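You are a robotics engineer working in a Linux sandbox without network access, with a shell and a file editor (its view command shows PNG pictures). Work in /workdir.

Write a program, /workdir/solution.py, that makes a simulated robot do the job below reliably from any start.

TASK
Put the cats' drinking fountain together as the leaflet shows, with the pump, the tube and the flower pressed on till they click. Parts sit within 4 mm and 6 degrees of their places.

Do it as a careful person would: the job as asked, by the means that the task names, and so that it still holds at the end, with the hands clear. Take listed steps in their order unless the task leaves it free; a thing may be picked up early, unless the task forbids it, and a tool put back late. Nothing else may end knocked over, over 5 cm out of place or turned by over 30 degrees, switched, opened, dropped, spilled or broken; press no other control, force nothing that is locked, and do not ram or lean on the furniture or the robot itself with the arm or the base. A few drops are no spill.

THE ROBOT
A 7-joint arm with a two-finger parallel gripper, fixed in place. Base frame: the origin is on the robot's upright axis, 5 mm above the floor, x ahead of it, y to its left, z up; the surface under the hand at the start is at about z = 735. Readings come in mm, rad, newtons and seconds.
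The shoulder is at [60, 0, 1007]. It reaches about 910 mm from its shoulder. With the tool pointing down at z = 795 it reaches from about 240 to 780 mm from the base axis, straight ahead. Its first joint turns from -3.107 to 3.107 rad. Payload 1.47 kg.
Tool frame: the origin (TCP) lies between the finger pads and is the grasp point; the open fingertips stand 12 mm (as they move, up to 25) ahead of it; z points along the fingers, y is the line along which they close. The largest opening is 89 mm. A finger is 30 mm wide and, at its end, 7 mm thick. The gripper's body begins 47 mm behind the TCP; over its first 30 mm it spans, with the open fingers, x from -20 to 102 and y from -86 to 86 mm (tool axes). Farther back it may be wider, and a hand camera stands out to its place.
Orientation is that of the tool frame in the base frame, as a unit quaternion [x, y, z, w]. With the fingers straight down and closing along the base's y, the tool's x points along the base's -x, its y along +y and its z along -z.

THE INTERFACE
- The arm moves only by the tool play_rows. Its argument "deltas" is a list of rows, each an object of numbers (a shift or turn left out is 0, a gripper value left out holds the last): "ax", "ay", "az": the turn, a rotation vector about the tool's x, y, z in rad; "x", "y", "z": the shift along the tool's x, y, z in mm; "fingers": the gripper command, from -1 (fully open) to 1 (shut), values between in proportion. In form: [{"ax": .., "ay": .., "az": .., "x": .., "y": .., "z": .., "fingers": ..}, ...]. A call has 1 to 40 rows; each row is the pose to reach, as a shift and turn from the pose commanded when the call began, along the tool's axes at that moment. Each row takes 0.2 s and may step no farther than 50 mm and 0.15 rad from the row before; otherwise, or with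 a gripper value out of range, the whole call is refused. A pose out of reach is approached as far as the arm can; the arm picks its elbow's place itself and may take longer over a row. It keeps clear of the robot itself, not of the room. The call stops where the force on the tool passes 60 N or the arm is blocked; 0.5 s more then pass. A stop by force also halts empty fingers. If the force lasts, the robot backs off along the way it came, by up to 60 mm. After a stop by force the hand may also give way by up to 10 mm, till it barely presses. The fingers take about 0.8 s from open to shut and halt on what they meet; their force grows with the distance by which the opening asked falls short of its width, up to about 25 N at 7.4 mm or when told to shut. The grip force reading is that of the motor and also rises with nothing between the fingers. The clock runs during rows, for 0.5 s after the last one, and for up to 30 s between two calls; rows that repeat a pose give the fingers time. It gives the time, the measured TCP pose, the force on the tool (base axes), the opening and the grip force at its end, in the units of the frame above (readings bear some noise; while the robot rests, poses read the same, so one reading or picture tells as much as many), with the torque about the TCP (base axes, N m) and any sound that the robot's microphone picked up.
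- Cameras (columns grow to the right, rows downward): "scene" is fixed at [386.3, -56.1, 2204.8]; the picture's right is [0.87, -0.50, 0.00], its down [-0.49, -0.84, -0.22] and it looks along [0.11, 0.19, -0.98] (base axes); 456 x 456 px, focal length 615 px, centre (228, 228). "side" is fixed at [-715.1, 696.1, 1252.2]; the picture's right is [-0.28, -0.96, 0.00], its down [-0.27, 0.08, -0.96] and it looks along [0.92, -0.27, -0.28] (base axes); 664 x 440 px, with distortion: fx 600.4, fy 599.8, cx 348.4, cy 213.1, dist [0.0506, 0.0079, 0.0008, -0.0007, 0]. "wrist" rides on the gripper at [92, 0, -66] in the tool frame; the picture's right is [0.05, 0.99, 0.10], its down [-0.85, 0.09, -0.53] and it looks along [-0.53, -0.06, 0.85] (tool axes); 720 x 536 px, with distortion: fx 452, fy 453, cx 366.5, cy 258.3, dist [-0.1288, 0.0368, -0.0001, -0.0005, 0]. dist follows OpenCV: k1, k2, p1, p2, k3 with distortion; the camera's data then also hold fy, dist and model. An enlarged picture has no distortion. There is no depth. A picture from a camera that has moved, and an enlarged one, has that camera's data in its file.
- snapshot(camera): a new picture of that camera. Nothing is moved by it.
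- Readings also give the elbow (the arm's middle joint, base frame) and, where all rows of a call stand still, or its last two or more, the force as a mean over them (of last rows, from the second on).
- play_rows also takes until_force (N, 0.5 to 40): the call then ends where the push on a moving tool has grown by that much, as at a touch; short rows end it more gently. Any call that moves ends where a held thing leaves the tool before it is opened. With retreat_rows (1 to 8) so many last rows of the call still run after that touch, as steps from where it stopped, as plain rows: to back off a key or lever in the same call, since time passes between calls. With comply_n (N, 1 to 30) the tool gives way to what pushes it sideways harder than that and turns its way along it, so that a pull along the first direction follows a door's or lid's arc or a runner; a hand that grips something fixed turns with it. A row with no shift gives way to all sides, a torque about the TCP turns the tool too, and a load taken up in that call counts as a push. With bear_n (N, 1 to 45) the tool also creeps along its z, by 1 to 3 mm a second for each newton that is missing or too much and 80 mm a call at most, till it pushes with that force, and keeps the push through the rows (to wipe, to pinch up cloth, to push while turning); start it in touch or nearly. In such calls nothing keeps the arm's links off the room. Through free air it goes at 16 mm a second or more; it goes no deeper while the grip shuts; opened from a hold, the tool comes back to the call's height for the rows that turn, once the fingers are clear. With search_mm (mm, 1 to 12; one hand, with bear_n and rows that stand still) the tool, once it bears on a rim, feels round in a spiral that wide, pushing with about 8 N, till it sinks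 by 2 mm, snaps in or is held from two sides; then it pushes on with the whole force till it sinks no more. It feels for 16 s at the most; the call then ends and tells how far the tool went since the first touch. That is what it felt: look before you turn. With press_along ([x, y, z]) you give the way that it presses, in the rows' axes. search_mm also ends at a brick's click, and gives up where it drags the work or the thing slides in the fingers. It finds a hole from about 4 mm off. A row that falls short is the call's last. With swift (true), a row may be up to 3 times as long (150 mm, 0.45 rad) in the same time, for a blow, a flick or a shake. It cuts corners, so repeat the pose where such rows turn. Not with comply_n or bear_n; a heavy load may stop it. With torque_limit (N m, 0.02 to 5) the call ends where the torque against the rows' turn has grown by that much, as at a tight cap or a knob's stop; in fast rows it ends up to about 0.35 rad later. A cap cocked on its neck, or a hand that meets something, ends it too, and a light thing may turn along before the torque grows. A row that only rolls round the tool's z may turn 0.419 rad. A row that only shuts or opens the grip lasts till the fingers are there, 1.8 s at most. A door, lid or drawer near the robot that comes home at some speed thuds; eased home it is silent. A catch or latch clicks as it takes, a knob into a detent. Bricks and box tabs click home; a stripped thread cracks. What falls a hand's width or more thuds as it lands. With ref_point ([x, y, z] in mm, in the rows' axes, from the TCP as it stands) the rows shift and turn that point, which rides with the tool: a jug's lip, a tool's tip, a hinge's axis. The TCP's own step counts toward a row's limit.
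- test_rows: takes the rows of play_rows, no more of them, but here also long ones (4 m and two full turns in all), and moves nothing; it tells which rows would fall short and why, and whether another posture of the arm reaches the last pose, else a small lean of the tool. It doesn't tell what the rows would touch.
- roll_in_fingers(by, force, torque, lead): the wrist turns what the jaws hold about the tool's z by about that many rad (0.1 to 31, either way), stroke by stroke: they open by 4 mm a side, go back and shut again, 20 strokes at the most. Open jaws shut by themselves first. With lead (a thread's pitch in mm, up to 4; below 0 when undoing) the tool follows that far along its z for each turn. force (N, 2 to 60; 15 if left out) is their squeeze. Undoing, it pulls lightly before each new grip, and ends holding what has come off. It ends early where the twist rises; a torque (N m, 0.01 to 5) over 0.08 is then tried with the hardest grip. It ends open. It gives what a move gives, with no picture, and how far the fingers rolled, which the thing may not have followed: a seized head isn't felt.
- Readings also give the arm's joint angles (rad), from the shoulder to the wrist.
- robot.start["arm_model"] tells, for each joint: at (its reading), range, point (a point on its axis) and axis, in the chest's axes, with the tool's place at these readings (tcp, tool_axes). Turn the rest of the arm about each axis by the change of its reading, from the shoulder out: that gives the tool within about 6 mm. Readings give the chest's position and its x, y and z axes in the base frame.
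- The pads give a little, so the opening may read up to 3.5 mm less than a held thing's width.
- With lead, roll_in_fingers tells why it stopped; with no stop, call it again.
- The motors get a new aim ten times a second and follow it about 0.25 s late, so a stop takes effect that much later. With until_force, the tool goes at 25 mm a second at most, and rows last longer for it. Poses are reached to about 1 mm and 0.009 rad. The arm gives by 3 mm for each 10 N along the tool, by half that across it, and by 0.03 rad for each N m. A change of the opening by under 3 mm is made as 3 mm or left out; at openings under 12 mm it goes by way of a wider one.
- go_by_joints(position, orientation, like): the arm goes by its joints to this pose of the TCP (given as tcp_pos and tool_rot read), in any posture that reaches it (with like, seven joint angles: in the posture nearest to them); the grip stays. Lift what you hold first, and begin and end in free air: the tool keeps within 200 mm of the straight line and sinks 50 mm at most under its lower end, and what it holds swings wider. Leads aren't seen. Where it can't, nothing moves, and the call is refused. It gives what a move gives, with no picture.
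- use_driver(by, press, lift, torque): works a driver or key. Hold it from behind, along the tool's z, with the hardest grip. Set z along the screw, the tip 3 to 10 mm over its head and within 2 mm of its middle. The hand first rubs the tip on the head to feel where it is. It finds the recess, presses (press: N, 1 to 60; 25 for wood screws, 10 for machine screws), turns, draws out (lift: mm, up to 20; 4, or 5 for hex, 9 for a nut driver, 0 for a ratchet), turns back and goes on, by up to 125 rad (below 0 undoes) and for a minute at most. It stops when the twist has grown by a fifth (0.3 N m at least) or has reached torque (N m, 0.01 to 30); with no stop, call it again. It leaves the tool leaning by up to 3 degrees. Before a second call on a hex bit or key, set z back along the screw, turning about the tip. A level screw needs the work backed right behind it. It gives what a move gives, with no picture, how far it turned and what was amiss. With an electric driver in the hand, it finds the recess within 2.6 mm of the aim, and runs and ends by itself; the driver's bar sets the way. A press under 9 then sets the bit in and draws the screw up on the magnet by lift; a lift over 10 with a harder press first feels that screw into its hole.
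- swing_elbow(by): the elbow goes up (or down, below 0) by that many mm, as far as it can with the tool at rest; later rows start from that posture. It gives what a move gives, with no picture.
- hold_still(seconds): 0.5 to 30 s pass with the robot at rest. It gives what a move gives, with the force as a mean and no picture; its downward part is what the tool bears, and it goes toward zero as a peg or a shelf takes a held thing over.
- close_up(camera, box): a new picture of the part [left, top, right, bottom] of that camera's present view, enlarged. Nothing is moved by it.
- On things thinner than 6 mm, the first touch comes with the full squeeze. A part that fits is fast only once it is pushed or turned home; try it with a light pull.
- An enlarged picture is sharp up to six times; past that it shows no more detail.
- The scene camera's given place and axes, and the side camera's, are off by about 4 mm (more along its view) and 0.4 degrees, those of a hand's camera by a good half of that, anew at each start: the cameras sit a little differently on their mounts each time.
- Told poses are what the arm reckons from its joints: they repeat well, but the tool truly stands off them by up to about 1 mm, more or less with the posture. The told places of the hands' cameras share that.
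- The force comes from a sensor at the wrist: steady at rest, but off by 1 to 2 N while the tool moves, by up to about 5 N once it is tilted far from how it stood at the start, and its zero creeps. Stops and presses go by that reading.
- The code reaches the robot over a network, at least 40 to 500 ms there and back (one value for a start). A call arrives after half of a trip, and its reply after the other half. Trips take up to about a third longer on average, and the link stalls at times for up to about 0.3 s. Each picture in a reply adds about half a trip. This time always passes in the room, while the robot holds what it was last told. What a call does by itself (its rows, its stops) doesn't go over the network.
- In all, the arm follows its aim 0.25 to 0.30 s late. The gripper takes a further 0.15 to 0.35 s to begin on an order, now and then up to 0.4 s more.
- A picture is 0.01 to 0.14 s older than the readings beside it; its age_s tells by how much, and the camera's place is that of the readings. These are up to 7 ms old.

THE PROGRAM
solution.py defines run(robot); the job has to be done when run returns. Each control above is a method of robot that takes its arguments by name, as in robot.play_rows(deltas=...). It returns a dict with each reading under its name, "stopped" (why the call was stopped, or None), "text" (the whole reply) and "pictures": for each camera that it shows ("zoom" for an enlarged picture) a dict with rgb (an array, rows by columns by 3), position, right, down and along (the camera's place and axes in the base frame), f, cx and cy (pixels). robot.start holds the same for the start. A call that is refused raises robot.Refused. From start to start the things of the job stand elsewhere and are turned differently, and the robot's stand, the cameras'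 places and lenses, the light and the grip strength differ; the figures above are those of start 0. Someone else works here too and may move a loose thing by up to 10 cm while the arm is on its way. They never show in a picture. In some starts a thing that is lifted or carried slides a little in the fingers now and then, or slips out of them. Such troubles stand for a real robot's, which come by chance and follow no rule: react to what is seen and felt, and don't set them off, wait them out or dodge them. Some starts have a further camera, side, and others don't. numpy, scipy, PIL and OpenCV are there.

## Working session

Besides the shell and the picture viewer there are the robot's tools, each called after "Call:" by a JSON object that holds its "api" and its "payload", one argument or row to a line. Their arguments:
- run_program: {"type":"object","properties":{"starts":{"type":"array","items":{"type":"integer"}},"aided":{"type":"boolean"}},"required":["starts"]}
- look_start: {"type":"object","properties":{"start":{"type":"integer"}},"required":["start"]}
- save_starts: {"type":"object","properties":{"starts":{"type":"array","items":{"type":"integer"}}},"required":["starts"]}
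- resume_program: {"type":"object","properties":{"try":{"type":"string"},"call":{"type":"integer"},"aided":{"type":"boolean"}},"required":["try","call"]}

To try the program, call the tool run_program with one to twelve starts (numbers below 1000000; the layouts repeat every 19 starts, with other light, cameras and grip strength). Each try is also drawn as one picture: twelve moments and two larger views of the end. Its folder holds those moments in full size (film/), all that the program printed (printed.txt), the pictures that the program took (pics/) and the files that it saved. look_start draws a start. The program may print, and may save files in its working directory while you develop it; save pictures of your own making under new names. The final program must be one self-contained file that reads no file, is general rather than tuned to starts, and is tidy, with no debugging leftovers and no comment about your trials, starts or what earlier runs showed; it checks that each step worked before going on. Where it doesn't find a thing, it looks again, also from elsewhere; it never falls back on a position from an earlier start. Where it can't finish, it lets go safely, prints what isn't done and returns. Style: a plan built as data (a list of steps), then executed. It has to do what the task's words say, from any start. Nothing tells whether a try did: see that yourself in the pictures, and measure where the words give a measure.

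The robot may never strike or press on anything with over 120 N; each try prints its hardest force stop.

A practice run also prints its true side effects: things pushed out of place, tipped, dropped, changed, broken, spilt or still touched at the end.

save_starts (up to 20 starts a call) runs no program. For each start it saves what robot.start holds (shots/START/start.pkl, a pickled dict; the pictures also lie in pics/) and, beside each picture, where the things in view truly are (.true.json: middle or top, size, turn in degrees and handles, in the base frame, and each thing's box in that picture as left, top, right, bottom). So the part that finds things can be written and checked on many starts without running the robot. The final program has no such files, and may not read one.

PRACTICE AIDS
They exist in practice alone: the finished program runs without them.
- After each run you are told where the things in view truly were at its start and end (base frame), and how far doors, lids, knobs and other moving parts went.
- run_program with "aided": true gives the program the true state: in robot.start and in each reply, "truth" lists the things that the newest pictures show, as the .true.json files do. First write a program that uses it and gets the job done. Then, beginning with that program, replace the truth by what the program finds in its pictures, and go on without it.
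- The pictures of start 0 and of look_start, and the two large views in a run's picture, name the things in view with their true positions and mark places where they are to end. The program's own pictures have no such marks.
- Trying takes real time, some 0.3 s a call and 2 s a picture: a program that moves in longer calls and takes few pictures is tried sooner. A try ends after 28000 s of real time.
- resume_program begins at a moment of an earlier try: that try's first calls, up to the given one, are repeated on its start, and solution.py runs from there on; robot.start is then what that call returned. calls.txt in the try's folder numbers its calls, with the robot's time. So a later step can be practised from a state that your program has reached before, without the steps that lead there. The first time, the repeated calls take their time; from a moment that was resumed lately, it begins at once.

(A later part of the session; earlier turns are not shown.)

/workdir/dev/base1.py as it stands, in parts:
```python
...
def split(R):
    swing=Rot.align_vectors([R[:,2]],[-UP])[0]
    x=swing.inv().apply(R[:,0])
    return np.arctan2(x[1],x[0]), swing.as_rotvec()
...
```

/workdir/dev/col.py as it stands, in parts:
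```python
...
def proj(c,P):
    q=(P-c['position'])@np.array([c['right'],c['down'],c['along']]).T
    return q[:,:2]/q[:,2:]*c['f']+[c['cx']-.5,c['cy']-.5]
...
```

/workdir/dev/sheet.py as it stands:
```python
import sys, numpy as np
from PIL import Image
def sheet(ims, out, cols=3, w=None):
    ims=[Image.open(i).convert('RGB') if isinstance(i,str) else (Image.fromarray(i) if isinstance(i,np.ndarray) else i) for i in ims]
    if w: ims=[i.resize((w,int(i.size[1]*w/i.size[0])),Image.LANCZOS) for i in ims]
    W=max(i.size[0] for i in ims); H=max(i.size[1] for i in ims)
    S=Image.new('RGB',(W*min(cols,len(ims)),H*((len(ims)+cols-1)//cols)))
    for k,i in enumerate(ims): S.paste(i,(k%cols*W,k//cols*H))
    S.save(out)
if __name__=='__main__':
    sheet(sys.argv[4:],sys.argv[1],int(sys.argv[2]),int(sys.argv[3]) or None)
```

View /workdir/pics/a.png

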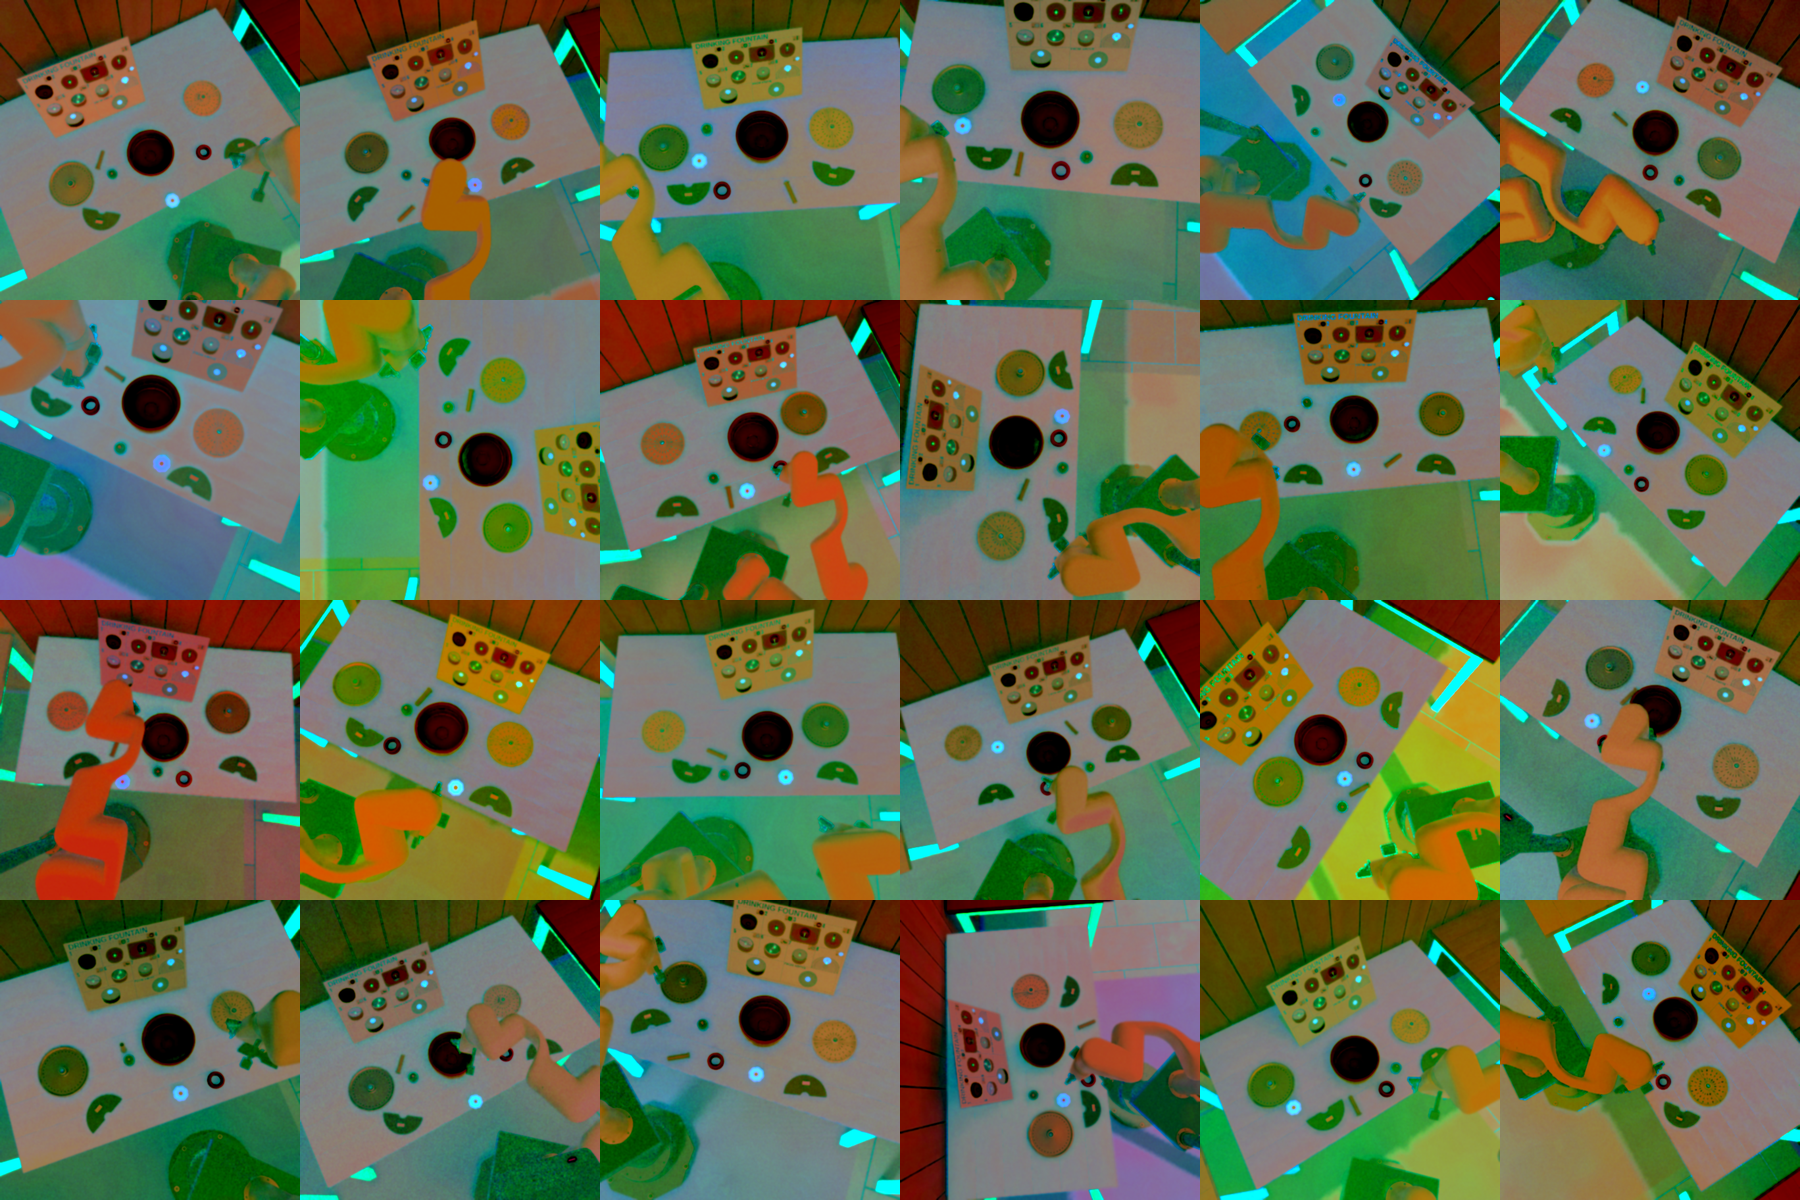

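```bash
mkdir -p /workdir/src; cd /workdir; cat > src/10_geometry.py <<'E'
"""Puts the cats' drinking fountain together, part by part, in the leaflet's order.

The scene camera finds the parts by colour and outline. The hand camera, calibrated on the
bowl, fits a model to each part's edges: on the table, in the fingers and in its seat. Grips are
chosen for reach and clearance. Seating is checked by touch, by sight and by the click.
Lengths are in mm, angles in rad, poses are 4 x 4 matrices in the base frame.
"""
from dataclasses import dataclass, field

import cv2
import numpy as np
from scipy.spatial.transform import Rotation

# ---------------------------------------------------------------------------- geometry

UP = np.array([0.0, 0.0, 1.0])


def unit(v):
    return v / np.maximum(np.linalg.norm(v, axis=-1, keepdims=True), 1e-9)


def wrap(angle):
    return (angle + np.pi) % (2 * np.pi) - np.pi


def heading(angle):
    """The level unit vector(s) of the given direction(s)."""
    return np.stack([np.cos(angle), np.sin(angle), np.zeros_like(angle, dtype=float)], axis=-1)


def direction(v):
    return np.arctan2(v[1], v[0])


def around(count):
    return np.arange(count) * 2 * np.pi / count


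def ramp(value, zero, one):
    return np.clip((value - zero) / (one - zero), 0, 1)


def shift(x, y, z):
    pose = np.eye(4)
    pose[:3, 3] = x, y, z
    return pose


def turn(x, y, z):
    """The pose of a rotation vector."""
    pose = np.eye(4)
    pose[:3, :3] = cv2.Rodrigues(np.array([x, y, z], float))[0]
    return pose


def inverse(pose):
    return np.linalg.inv(pose)


def apply(pose, points):
    return np.asarray(points) @ pose[:3, :3].T + pose[:3, 3]


def rotation_vector(pose):
    return Rotation.from_matrix(pose[:3, :3]).as_rotvec()


def raised(pose, height):
    return shift(0, 0, height) @ pose


def turned_about(pose, point, rotation):
    return shift(*point) @ turn(*rotation) @ shift(*-np.asarray(point)) @ pose


def tilt_of(pose):
    return np.arccos(np.clip(pose[2, 2], -1, 1))


def level_gap(a, b):
    return np.linalg.norm(a[:2, 3] - b[:2, 3])


def difference(a, b):
    """Distance and angle between two poses."""
    return np.linalg.norm(a[:3, 3] - b[:3, 3]), np.linalg.norm(rotation_vector(inverse(a) @ b))


E
cat > src/20_shapes.py <<'E'
# ---------------------------------------------------------------------------- the parts' shapes
# Each part is described at its nominal size, standing on its origin with z up.


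def beyond(*excess):
    """Signed distance to a solid, from how far a point exceeds each of its bounds."""
    excess = np.stack(np.broadcast_arrays(*excess))
    return np.sqrt((np.maximum(excess, 0) ** 2).sum(0)) + np.minimum(excess.max(0), 0)


def outside(value, low, high):
    return np.maximum(low - value, value - high)


def ring(inner, outer, low, high, y_from=None):
    """Distance function of an upright ring or disc, optionally cut off at y_from."""
    def distance(p):
        radial = outside(np.hypot(p[..., 0], p[..., 1]), inner or -outer, outer)
        if y_from is not None:
            radial = np.maximum(radial, y_from - p[..., 1])
        return beyond(radial, outside(p[..., 2], low, high))
    return distance


def box(xs, ys, zs):
    """Distance function of a box."""
    return lambda p: beyond(*(outside(p[..., k], *span) for k, span in enumerate((xs, ys, zs))))


def curve(points, rounding=0.0):
    """Edge samples along a polyline: rows of place, tangent and the edge's rounding radius."""
    points = np.asarray(points, float)
    middles, tangents = (points[1:] + points[:-1]) / 2, unit(np.diff(points, axis=0))
    return np.c_[middles, tangents, np.full(len(middles), rounding)]


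def circle(radius, height, rounding=0.0, span=(0, 2 * np.pi)):
    count = int((20 + 1.5 * radius) * (span[1] - span[0]) / (2 * np.pi))
    angles = span[0] + (np.arange(count) + 0.5) * (span[1] - span[0]) / count
    return np.c_[radius * heading(angles) + height * UP, heading(angles + np.pi / 2),
                 np.full(count, rounding)]


def line(a, b, spacing=3.0):
    return curve(np.linspace(a, b, 2 + int(np.linalg.norm(np.subtract(a, b)) / spacing)))


def petals(height):
    angles = np.linspace(0, 2 * np.pi, 97)
    radius = 22.3 + 3.9 * np.abs(np.cos(4 * angles)) ** 0.8
    return curve(radius[:, None] * heading(angles) + height * UP)


def half_moon(height):
    outer, notch, cut = 82.7, 16.6, 2.6
    edges = [circle(r, height, span=(np.arcsin(cut / r), np.pi - np.arcsin(cut / r)))
             for r in (outer, notch)]
    return np.vstack(edges + [line((k * notch, cut, height), (k * outer, cut, height)) for k in (-1, 1)])


TAB_Y = 46.3


def tab_top():
    return np.vstack([line((-11, TAB_Y + k * 5.7, 25.6), (11, TAB_Y + k * 5.7, 25.6)) for k in (-1, 1)]
                     + [line((k * 12.7, TAB_Y - 4, 25.6), (k * 12.7, TAB_Y + 4, 25.6)) for k in (-1, 1)])


@dataclass
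class Shape:
    colour: str
    radius: float
    height: float
    solids: list                # distance functions
    edges: list                 # edges that show in a picture
    walls: list                 # (radius, low, high) of cylinders, whose outlines show too
    period: float = 0.0         # the turn after which it looks the same; 0 if it is round
    rests: tuple = ((0.0, 0.0),)  # (tilt, height of the origin) in which it can lie

    def distance(self, points):
        return np.min([solid(points) for solid in self.solids], axis=0)


SHAPES = {
    "bowl": Shape(
        "blue", 97.3, 78,
        [ring(0, 89, 0, 8), ring(79, 89, 0, 46), ring(88.8, 97, 40, 77.5), ring(22.8, 26, 0, 13.5)],
        [circle(95.3, 76, 2.0), circle(90.5, 76, -2.0), circle(79, 46), circle(22.8, 13.5)],
        []),
    "pump": Shape(
        "black", 22, 44,
        [ring(0, 22, 0, 27), ring(0, 19, 0, 30), ring(0, 6, 0, 42.5)],
        [circle(22, 27), circle(19, 30), circle(6, 42.5), circle(6, 30), circle(22, 1)],
        [(22, 1, 27), (6, 30, 42.5)],
        rests=((0, 0), (np.pi / 2, 22))),
    "sponge": Shape(
        "blue", 29, 24,
        [ring(22.8, 28.8, 0, 23.3)],
        [circle(28.8, 23.4), circle(22.8, 23), circle(28.8, 0.6), circle(22.8, 1)],
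        [(29, 1, 23)],
        rests=((0, 0), (np.pi / 2, 29))),
    "tube": Shape(
        "grey", 12.5, 85,
        [ring(6.3, 12.5, 0, 5), ring(6.3, 9, 0, 84)],
        [circle(12.5, 0), circle(12.5, 5), circle(8.5, 84.5), circle(6.2, 85)],
        [(9, 8, 83), (12.5, 0, 5)],
        rests=((0, 0), (np.pi / 2 + 0.045, 12.7))),
    "basket": Shape(
        "light", 87.4, 28,
        [ring(9.7, 87, 0, 4), ring(84, 87, 0, 15), ring(9.7, 15, 0, 27.5),
         box((14, 85), (-1.5, 1.5), (0, 14)), box((-85, -14), (-1.5, 1.5), (0, 14))],
        [circle(87, 15), circle(84, 15), circle(9.7, 27.5), circle(15, 27.5)]
        + [line((k * 20, y, 14), (k * 80, y, 14)) for k in (-1, 1) for y in (-1.5, 1.5)],
        [(15, 8, 27)], period=np.pi),
    "filter": Shape(
        "dark", 82.7, 26,
        [ring(16.6, 82.7, 0, 12, y_from=2.6), box((-12.7, 12.7), (TAB_Y - 5.7, TAB_Y + 5.7), (0, 25.6))],
        [half_moon(12), half_moon(0), tab_top()],
        [], period=2 * np.pi),
    "dish": Shape(
        "grey", 97.3, 32,
        [ring(9.7, 97, 0, 7), ring(94, 97, 0, 14), ring(9.7, 15.5, 0, 31)],
        [circle(97, 14), circle(94, 14.5), circle(9.7, 31.5), circle(15.5, 31), circle(91, 7.5)],
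        [(15.5, 14, 30)]),
    "flower": Shape(
        "yellow", 26, 27,
        [ring(0, 14, 0, 18), ring(0, 22, 17, 23), ring(4, 8.5, 17, 26)],
        [petals(22), petals(18), circle(4, 27), circle(8.5, 25.8), circle(9, 23), circle(14, 0)],
        [], period=np.pi / 4,
        rests=((0, 0), (np.pi, 27), (1.0, 11.8))),
}


@dataclass(eq=False)
class Part:
    kind: str
    pose: np.ndarray = None     # where it was last seen; None while that is unknown
    scale: float = 1.0
    seated: bool = False
    clicked: bool = False
    misses: list = field(default_factory=list)  # places where it was looked for in vain

    @property
    def shape(self):
        return SHAPES[self.kind]

    @property
    def middle(self):
        """Its middle, in its own frame."""
        return self.scale * np.array([0, 42 if self.kind == "filter" else 0, self.shape.height / 2])

    def distance(self, points, pose=None):
        local = apply(inverse(self.pose if pose is None else pose), points)
        return self.scale * self.shape.distance(local / self.scale)


def fingertip(opening):
    """How far the fingertips stand ahead of the TCP; they swing on 55 mm links."""
    return np.sqrt(55.0 ** 2 - ((opening - 18) / 2) ** 2) - 30


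def finger_boxes(opening):
    """Pads, fingers and knuckles as (x, y, z) spans in the tool frame."""
    half, tip = opening / 2, fingertip(opening)
    pieces = ((15.5, 0, 7.5, 0, 20), (15.5, 0, 14, 17, 52), (18, 3, 33, 50, 95))
    return [((-x, x), sorted((side * (half + near), side * (half + far))), (tip - back, tip - front))
            for x, near, far, front, back in pieces for side in (-1, 1)]


E
cat > src/30_vision.py <<'E'
# ---------------------------------------------------------------------------- fitting shapes to edges

SIGHT_STEPS = np.geomspace(1.2, 130, 36)
LEVEL, SPATIAL = (0, 1, 5), (0, 1, 2, 3, 4, 5)    # free axes of a fit: shifts, then turns


class View:
    """A picture with its camera. A hand camera's view also knows where the fingers are."""

    def __init__(self, picture, correction=np.eye(4), tool=None, opening=0.0):
        self.told = np.eye(4)
        self.told[:3] = np.transpose([picture[k] for k in ("right", "down", "along", "position")])
        self.pose = self.told @ correction
        self.focal = np.array([picture["f"], picture.get("fy", picture["f"])])
        self.centre = np.array([picture["cx"], picture["cy"]]) - 0.5
        self.distortion = np.array(picture.get("dist", np.zeros(5)), float)
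        self.tool, self.opening = tool, opening
        self.rgb = np.asarray(picture["rgb"], np.float32)
        self.size = np.array(self.rgb.shape[1::-1])
        self.tones = cv2.GaussianBlur(np.log(self.rgb + 30), (0, 0), 0.8)
        self._grain = None

    @property
    def eye(self):
        return self.pose[:3, 3]

    def project(self, points):
        local = (points - self.eye) @ self.pose[:3, :3]
        x, y = np.moveaxis(local[..., :2] / np.maximum(local[..., 2:], 1.0), -1, 0)
        k1, k2, p1, p2, k3 = self.distortion
        rr = np.minimum(x * x + y * y, 1.8)
        radial = 1 + rr * (k1 + rr * (k2 + rr * k3))
        bent = [x * radial + 2 * p1 * x * y + p2 * (rr + 2 * x * x),
                y * radial + 2 * p2 * x * y + p1 * (rr + 2 * y * y)]
        return np.stack(bent, axis=-1) * self.focal + self.centre

    def rays(self, pixels):
        bent = ((np.asarray(pixels, float) - self.centre) / self.focal).reshape(-1, 1, 2)
        flat = cv2.undistortPoints(bent, np.eye(3), self.distortion).reshape(-1, 2)
        return unit(np.c_[flat, np.ones(len(flat))] @ self.pose[:3, :3].T)

    def on_level(self, pixels, height):
        """Where the pixels' rays meet a level plane."""
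        rays = self.rays(pixels)
        return self.eye + rays * (height - self.eye[2]) / np.minimum(rays[:, 2:], -0.02)

    def shows(self, pixels, margin=4):
        return np.all((pixels > margin) & (pixels < self.size - 1 - margin), axis=-1)

    @property
    def grain(self):
        """Edge strength (0 to 1) times cosine and sine of twice the edge's direction."""
        if self._grain is None:
            soft = cv2.GaussianBlur(self.tones, (0, 0), 1.0)
            gx, gy = (cv2.Sobel(soft, cv2.CV_32F, k, 1 - k) / 8 for k in (1, 0))
            power = (gx * gx + gy * gy).mean(2) + 0.02 ** 2
            grain = np.dstack([(gx * gx - gy * gy).mean(2) / power, (2 * gx * gy).mean(2) / power])
            self._grain = cv2.GaussianBlur(grain, (0, 0), 1.2)
        return self._grain


def sample(image, pixels):
    """Image values at a two-dimensional array of pixel places."""
    return cv2.remap(image, pixels.astype(np.float32), None, cv2.INTER_LINEAR,
                     borderMode=cv2.BORDER_REPLICATE)


def visible_edges(view, part, pose, others=()):
    """The part's edge points that the view shows: places, pixels and normals in the picture."""
    shape = part.shape
    eye = apply(inverse(pose), view.eye) / part.scale
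    edges = list(shape.edges)
    for radius, low, high in shape.walls:
        if np.hypot(*eye[:2]) > 1.5 * radius:
            spread = np.arccos(radius / np.hypot(*eye[:2]))
            feet = radius * heading(direction(eye) + np.array([-spread, spread]))
            edges += [line(foot + low * UP, foot + high * UP, 2.5) for foot in feet]
    edges = np.vstack(edges)
    local, tangents = edges[:, :3], edges[:, 3:6]
    sight = unit(eye - local)
    local = local + edges[:, 6:] * unit(np.cross(tangents, sight))
    lines = local[:, None] + sight[:, None] * SIGHT_STEPS[:, None]
    placed = pose @ np.diag([part.scale] * 3 + [1.0])
    points = apply(placed, local)
    pixels = view.project(points)
    seen = view.shows(pixels) & (shape.distance(lines).min(1) > -0.25)
    lines = apply(placed, lines)
    for other in others:
        seen[seen] = other.distance(lines[seen]).min(1) > -0.25
    if view.tool is not None:
        for spans in finger_boxes(view.opening):
            corners = np.stack(np.meshgrid(*spans), axis=-1).reshape(-1, 3)
            ends = apply(inverse(view.tool), np.vstack([view.eye, points]))
            step = ends[1:] - ends[0] + 1e-9
            limits = np.sort([(corners.min(0) - 1 - ends[0]) / step, (corners.max(0) + 1 - ends[0]) / step], axis=0)
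            seen &= limits[0].max(1) > np.minimum(limits[1].min(1), 1)
    along = unit(view.project(apply(placed, local + 0.1 * tangents)) - pixels)
    return points[seen], pixels[seen], (along[:, ::-1] * [1, -1])[seen]


def edge_offsets(view, pixels, normals, reach):
    """How far along its normal each pixel is from an edge of the picture, and how clear that is."""
    steps = np.arange(-reach - 1.5, reach + 1.6, 0.5)
    across = pixels[:, None] + normals[:, None] * steps[:, None]
    along = (normals[:, ::-1] * [1, -1])[:, None]
    profile = np.mean([sample(view.tones, across + k * along) for k in (-2, 0, 2)], axis=0)
    slope = np.sqrt(((profile[:, 2:] - profile[:, :-2]) ** 2).mean(2))
    before, here, after = slope[:, :-2], slope[:, 1:-1], slope[:, 2:]
    steps = steps[2:-2]
    merit = np.where((here >= before) & (here > after), here, 0) * np.exp(-(steps / reach) ** 2)
    rows, best = np.arange(len(pixels)), merit.argmax(1)
    before, here, after = before[rows, best], here[rows, best], after[rows, best]
    fine = 0.25 * (after - before) / np.maximum(2 * here - before - after, 1e-6)
    return steps[best] + np.clip(fine, -0.5, 0.5), ramp(here, 0.006, 0.035) * (merit[rows, best] > 0)


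def nudged(pose, pivot, step):
    return shift(*step[:3]) @ turned_about(pose, pivot, step[3:])


def edge_equations(view, part, pose, others, reach):
    """Edge points, their offsets and weights, and how each offset follows its point's place."""
    points, pixels, normals = visible_edges(view, part, pose, others)
    if len(points) < 12:
        return points[:0], np.zeros(0), np.zeros(0), points[:0]
    offsets, clarity = edge_offsets(view, pixels, normals, reach)
    weights = clarity / (1 + (offsets / (0.4 * reach)) ** 2)
    slopes = np.stack([((view.project(points + 0.01 * axis) - pixels) * normals).sum(1) / 0.01
                       for axis in np.eye(3)], axis=1)
    return points, offsets, weights, slopes


def support(views, part, pose, others=()):
    """The share of the part's edges that the pictures bear out."""
    shares = []
    for view in views:
        points, pixels, normals = visible_edges(view, part, pose, others)
        if len(points) < 12:
            return 0.0
        slack = max(1.2, 0.45 * view.focal[0] / np.linalg.norm(points.mean(0) - view.eye))
        offsets, clarity = edge_offsets(view, pixels, normals, 2.5 * slack)
        shares.append(np.mean((np.abs(offsets) < slack) * ramp(clarity, 0, 0.4)))
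    return float(np.mean(shares))


def refine(views, part, pose, free=LEVEL, others=(), reaches=(7, 5, 4, 3, 2.5, 2.5)):
    """Moves the pose along the free axes till the part's edges lie on those of the pictures."""
    free = list(free)
    damping = np.diag([0.3] * 3 + [1500.0] * 3)[np.ix_(free, free)]
    for reach in reaches:
        pivot = apply(pose, part.middle)
        points, offsets, weights, slopes = map(np.concatenate, zip(
            *(edge_equations(view, part, pose, others, reach) for view in views)))
        jacobian = np.c_[slopes, np.cross(points - pivot, slopes)][:, free]
        step = np.zeros(6)
        step[free] = np.linalg.solve(jacobian.T * weights @ jacobian + damping, jacobian.T @ (weights * offsets))
        pose = nudged(pose, pivot, step)
    return pose


def slide_to_edges(view, part, pose, radius, others=()):
    """The level shift within the radius that best matches the picture's edges: merit and pose."""
    points, pixels, normals = visible_edges(view, part, pose, others)
    if len(points) < 12:
        return 0.0, pose
    middle = points.mean(0)
    pitch = 2.5 * np.linalg.norm(middle - view.eye) / view.focal[0]
    grid = np.arange(-(radius // pitch), radius // pitch + 1) * pitch
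    moves = np.stack(np.meshgrid(grid, grid), axis=-1).reshape(-1, 2)
    few = slice(None, None, 1 + len(points) // 150)
    rates = np.stack([view.project(points[few] + axis) - pixels[few] for axis in np.eye(3)[:2]])
    grain = sample(view.grain, pixels[few] + np.tensordot(moves, rates, 1))
    nx, ny = normals[few].T
    merit = (grain[..., 0] * (nx * nx - ny * ny) + grain[..., 1] * 2 * nx * ny).mean(1)
    return merit.max(), shift(*moves[merit.argmax()], 0) @ pose


def best_fit(views, part, guesses, radius, free=LEVEL, others=(), keep=3):
    """The best fit that starts near any of the guesses: its support and pose."""
    starts = sorted((slide_to_edges(views[0], part, guess, radius, others) for guess in guesses),
                    key=lambda start: -start[0])
    fits = [refine(views, part, pose, free, others) for _, pose in starts[:keep]]
    return max(((support(views, part, pose, others), pose) for pose in fits), key=lambda fit: fit[0])


def calibrate(views, bowl, height_known):
    """Fits the bowl's place and size and the hand camera's seat to views from several sides."""
    spread = np.array([30, 30, 0.2 if height_known else 30, 0.1] + [2.5] * 3 + [0.004] * 3)
    total, start, size = np.zeros(10), bowl.pose, bowl.scale
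    for reach in (10, 8, 6, 4, 3, 2.5, 2.5, 2.5):
        matrix, vector = np.diag(4 / spread ** 2), -4 * total / spread ** 2
        for view in views:
            points, offsets, weights, slopes = edge_equations(view, bowl, bowl.pose, (), reach)
            axes = view.pose[:3, :3]
            jacobian = np.c_[slopes, (slopes * (points - bowl.pose[:3, 3])).sum(1) / bowl.scale,
                             -slopes @ axes, -np.cross(points - view.eye, slopes) @ axes]
            matrix += 0.1 * jacobian.T * weights @ jacobian
            vector += 0.1 * jacobian.T @ (weights * offsets)
        total += np.linalg.solve(matrix, vector)
        bowl.pose, bowl.scale = shift(*total[:3]) @ start, size + total[3]
        correction = shift(*total[4:7]) @ turn(*total[7:])
        for view in views:
            view.pose = view.told @ correction
    return correction


E
cat > dev/lib.py <<'E'
import glob, pickle, sys, time, numpy as np
sys.path.insert(0,'/workdir/dev')
from sheet import sheet
for f in sorted(glob.glob('/workdir/src/*.py')): exec(compile(open(f).read(),f,'exec'),globals())
np.set_printoptions(suppress=True, precision=2, linewidth=200)
KIND={'bowl':'bowl','sleeve':'sponge','basket':'basket','filter':'filter','dish':'dish','pump':'pump','tube':'tube','spout':'flower','leaflet':'leaflet'}
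def kind(t): return KIND[t['name'].split()[-1]]
def true_part(t,s,Z=None):
    k=kind(t); p=Part(k,scale=s); y=np.radians(t['yaw'])
    R=turn(0,0,y)@turn(0,np.radians(92.6 if t['tilt']==93 else t['tilt']),0)
    m=p.middle.copy()
    if k=='filter': m[1]=42.65*s
    p.pose=shift(*t['centre'])@R@shift(*-m)
    if Z is not None: p.pose[2,3]=Z+(12.7*s if t['tilt']>80 else 0)
    return p
def draw(view,items,crop=True,size=400):
    im=view.rgb.astype(np.uint8); P=[]
    for part,pose,others in items: P.append(visible_edges(view,part,pose,others)[1])
    P=np.vstack(P)
    if crop and len(P):
        c=(P.min(0)+P.max(0))/2; h=(P.max(0)-P.min(0)).max()/2*1.15+4
    else: c=view.size/2; h=view.size.max()/2
    k=size/2/h
    im=cv2.warpAffine(im,np.array([[k,0,size/2-k*c[0]],[0,k,size/2-k*c[1]]]),(size,size),flags=cv2.INTER_CUBIC)
    for u in (P-c)*k+size/2: cv2.circle(im,tuple(np.int32(u*16)),14,(255,0,0),-1,cv2.LINE_AA,4)
    return im
def label(im,s):
    im=np.ascontiguousarray(im); cv2.putText(im,s,(3,14),0,.45,(0,0,0),3); cv2.putText(im,s,(3,14),0,.45,(255,255,0),1); return im
E
cat > dev/t1.py <<'E'
from lib import *
ims=[]
for d in sorted(glob.glob('runs/009*')):
    L=pickle.load(open(d+'/log.pkl','rb')); TT=L[0]['truth']
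    tb=[t for t in TT if kind(t)=='bowl'][0]; Z=np.mean([t['foot_top_z'][0] for t in TT if t['tilt']==0]); s=tb['size'][0]/194.6
    bowl=true_part(tb,s,Z); t0=bowl.pose.copy()
    def V(l,c=np.eye(4)):
        T=np.eye(4); T[:3,:3]=l['R']; T[:3,3]=l['p']; return View(l['pic'],c,T,l['w'])
    views=[V(l) for l in L if l['tag']=='bowl']
    t=time.time(); c=calibrate(views,bowl,True)
    print(d[-2:],(bowl.pose-t0)[:3,3],round(bowl.scale/s,4),c[:3,3],rotation_vector(c)*1000,np.array([support([v],bowl,bowl.pose) for v in views]),round(time.time()-t,2))
    out=[]
    for l in L:
        if 'thing' in l:
            p=true_part(l['thing'],s,Z); v=V(l,c)
            q,pose=best_fit([v],p,[p.pose],10)
            out.append(f"{p.kind[:4]} {q:.2f} {(pose-p.pose)[0,3]:.1f},{(pose-p.pose)[1,3]:.1f}")
            if d.endswith(sys.argv[1]): ims.append(draw(v,[(p,pose,())]))
    print('    ',' | '.join(out[::2]))
    if d.endswith(sys.argv[1]): ims+=[draw(v,[(bowl,bowl.pose,())]) for v in views]
sheet(ims,'pics/a.png',5)
E
python3 dev/t1.py 20
```

```text
19 [0.59 0.09 0.01] 1.0094 [ 0.06 -2.5  -0.78] [-1.04  0.68  0.42] [0.43 0.46 0.33 0.49] 0.18
     filt 0.64 0.8,0.1 | tube 0.88 0.1,0.4 | bask 0.70 0.9,0.6 | spon 0.96 -0.3,0.9 | pump 0.80 0.6,0.6 | flow 0.45 -0.8,-2.3 | filt 0.56 0.7,1.1 | dish 0.73 -0.2,0.1
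20 [ 0.06 -0.5   0.01] 1.0056 [-0.79 -1.74  0.01] [-0.54 -1.32 -0.5 ] [0.45 0.34 0.43 0.46] 0.19
     filt 0.55 0.8,-1.3 | bask 0.97 0.4,-1.7 | pump 0.87 0.7,-1.5 | spon 0.97 0.3,-1.2 | tube 0.81 1.2,-0.7 | filt 0.40 1.8,-0.7 | dish 0.45 1.4,1.4 | flow 0.53 0.4,-2.2
21 [-0.2   0.77  0.01] 1.0114 [-1.03 -1.27 -0.97] [-1.4  -0.62 -0.13] [0.44 0.35 0.19 0.46] 0.17
     filt 0.77 0.4,0.3 | spon 0.95 -0.1,0.2 | bask 0.73 1.0,-0.1 | tube 0.78 0.7,0.9 | pump 0.84 0.5,0.1 | flow 0.49 0.3,-2.1 | dish 0.60 0.6,-0.3 | filt 0.84 0.5,1.2
22 [0.14 0.1  0.  ] 1.0078 [-0.63 -0.45 -0.91] [-1.53  0.58  0.66] [0.46 0.48 0.23 0.43] 0.18
     filt 0.64 1.5,-0.1 | pump 0.81 -0.3,0.2 | dish 0.45 1.5,2.5 | spon 0.97 0.0,-0.3 | tube 0.54 6.2,3.0 | flow 0.46 -1.0,-1.2 | bask 0.93 -0.3,-0.1 | filt 0.67 0.4,0.6
23 [-0.13  0.17  0.  ] 1.0048 [-0.67 -0.42 -0.07] [ 0.64 -1.29 -0.61] [0.5  0.42 0.32 0.43] 0.18
     filt 0.53 0.8,1.0 | flow 0.50 0.3,-1.2 | bask 0.98 0.5,-0.1 | pump 0.85 0.7,-0.0 | spon 0.99 -0.0,0.5 | tube 0.79 0.2,-0.1 | dish 0.46 1.4,1.8 | filt 0.51 1.1,3.2
24 [ 0.17  0.3  -0.  ] 1.0174 [-1.04 -0.1  -1.25] [-0.46 -0.38  0.05] [0.42 0.34 0.28 0.45] 0.17
     filt 0.86 1.0,-0.3 | dish 0.55 1.2,0.5 | flow 0.47 -1.6,-0.9 | spon 0.95 0.1,-0.2 | pump 0.85 -0.1,0.6 | tube 0.63 5.6,5.8 | bask 0.43 1.2,0.4 | filt 0.75 0.0,0.4
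25 [ 0.15  0.38 -0.  ] 1.0024 [0.01 1.17 0.26] [-1.8   0.27 -0.07] [0.54 0.45 0.28 0.5 ] 0.18
     filt 0.65 2.7,2.0 | dish 0.43 4.1,4.2 | spon 0.80 2.0,1.6 | flow 0.48 1.2,1.6 | tube 0.79 2.1,2.3 | pump 0.83 1.0,2.6 | bask 0.56 1.9,3.4 | filt 0.58 0.2,5.7
26 [ 0.75 -0.43  0.02] 1.0106 [-0.39 -1.68  0.92] [-0.59 -2.28 -1.53] [0.48 0.35 0.44 0.4 ] 0.18
     filt 0.83 1.2,-2.3 | dish 0.58 0.7,-2.7 | flow 0.49 -1.4,-2.9 | spon 0.99 1.3,-1.6 | pump 0.90 1.2,-1.8 | tube 0.80 2.4,-1.1 | filt 0.78 1.9,-0.2 | bask 0.55 3.2,-1.7
27 [ 0.13  0.38 -0.  ] 1.0125 [ 0.34  0.22 -0.85] [ 1.19 -0.45 -0.61] [0.44 0.4  0.52 0.39] 0.18
     filt 0.87 0.8,-0.5 | dish 0.45 1.0,0.1 | tube 0.76 0.0,-0.0 | flow 0.49 -0.9,-0.9 | pump 0.95 -0.2,0.6 | filt 0.89 1.4,1.4 | spon 0.95 0.7,0.2 | bask 0.51 0.6,1.1
28 [ 0.12  0.76 -0.01] 1.0176 [ 0.64  0.85 -0.79] [ 1.16 -0.58 -0.69] [0.43 0.4  0.35 0.36] 0.18
     filt 0.90 2.4,0.4 | spon 0.97 1.2,0.4 | dish 0.38 1.6,0.5 | pump 0.88 1.4,0.8 | flow 0.47 0.3,-0.1 | tube 0.94 0.3,0.3 | filt 0.90 1.1,1.4 | bask 0.54 1.5,1.9
34 [-0.03  0.24  0.01] 1.0063 [-0.27 -2.23 -0.57] [ 0.62 -1.07 -0.8 ] [0.5  0.55 0.54 0.44] 0.18
     filt 0.53 1.0,1.4 | bask 0.67 -0.0,-0.4 | pump 0.70 1.1,-0.5 | tube 0.73 -0.3,1.1 | dish 0.41 4.2,2.9 | spon 0.77 0.7,1.0 | flow 0.56 -0.1,-1.0 | filt 0.56 1.6,2.7
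35 [0.2  0.28 0.02] 1.0013 [ 0.   -1.35  0.58] [-2.79  0.76  0.28] [0.5  0.45 0.36 0.48] 0.18
     filt 0.65 0.9,1.5 | bask 0.52 1.0,2.1 | spon 0.74 0.1,0.7 | flow 0.56 -1.3,-0.1 | tube 0.70 -0.7,1.2 | pump 0.65 -0.3,0.7 | dish 0.38 1.1,3.3 | filt 0.69 1.1,2.2
```

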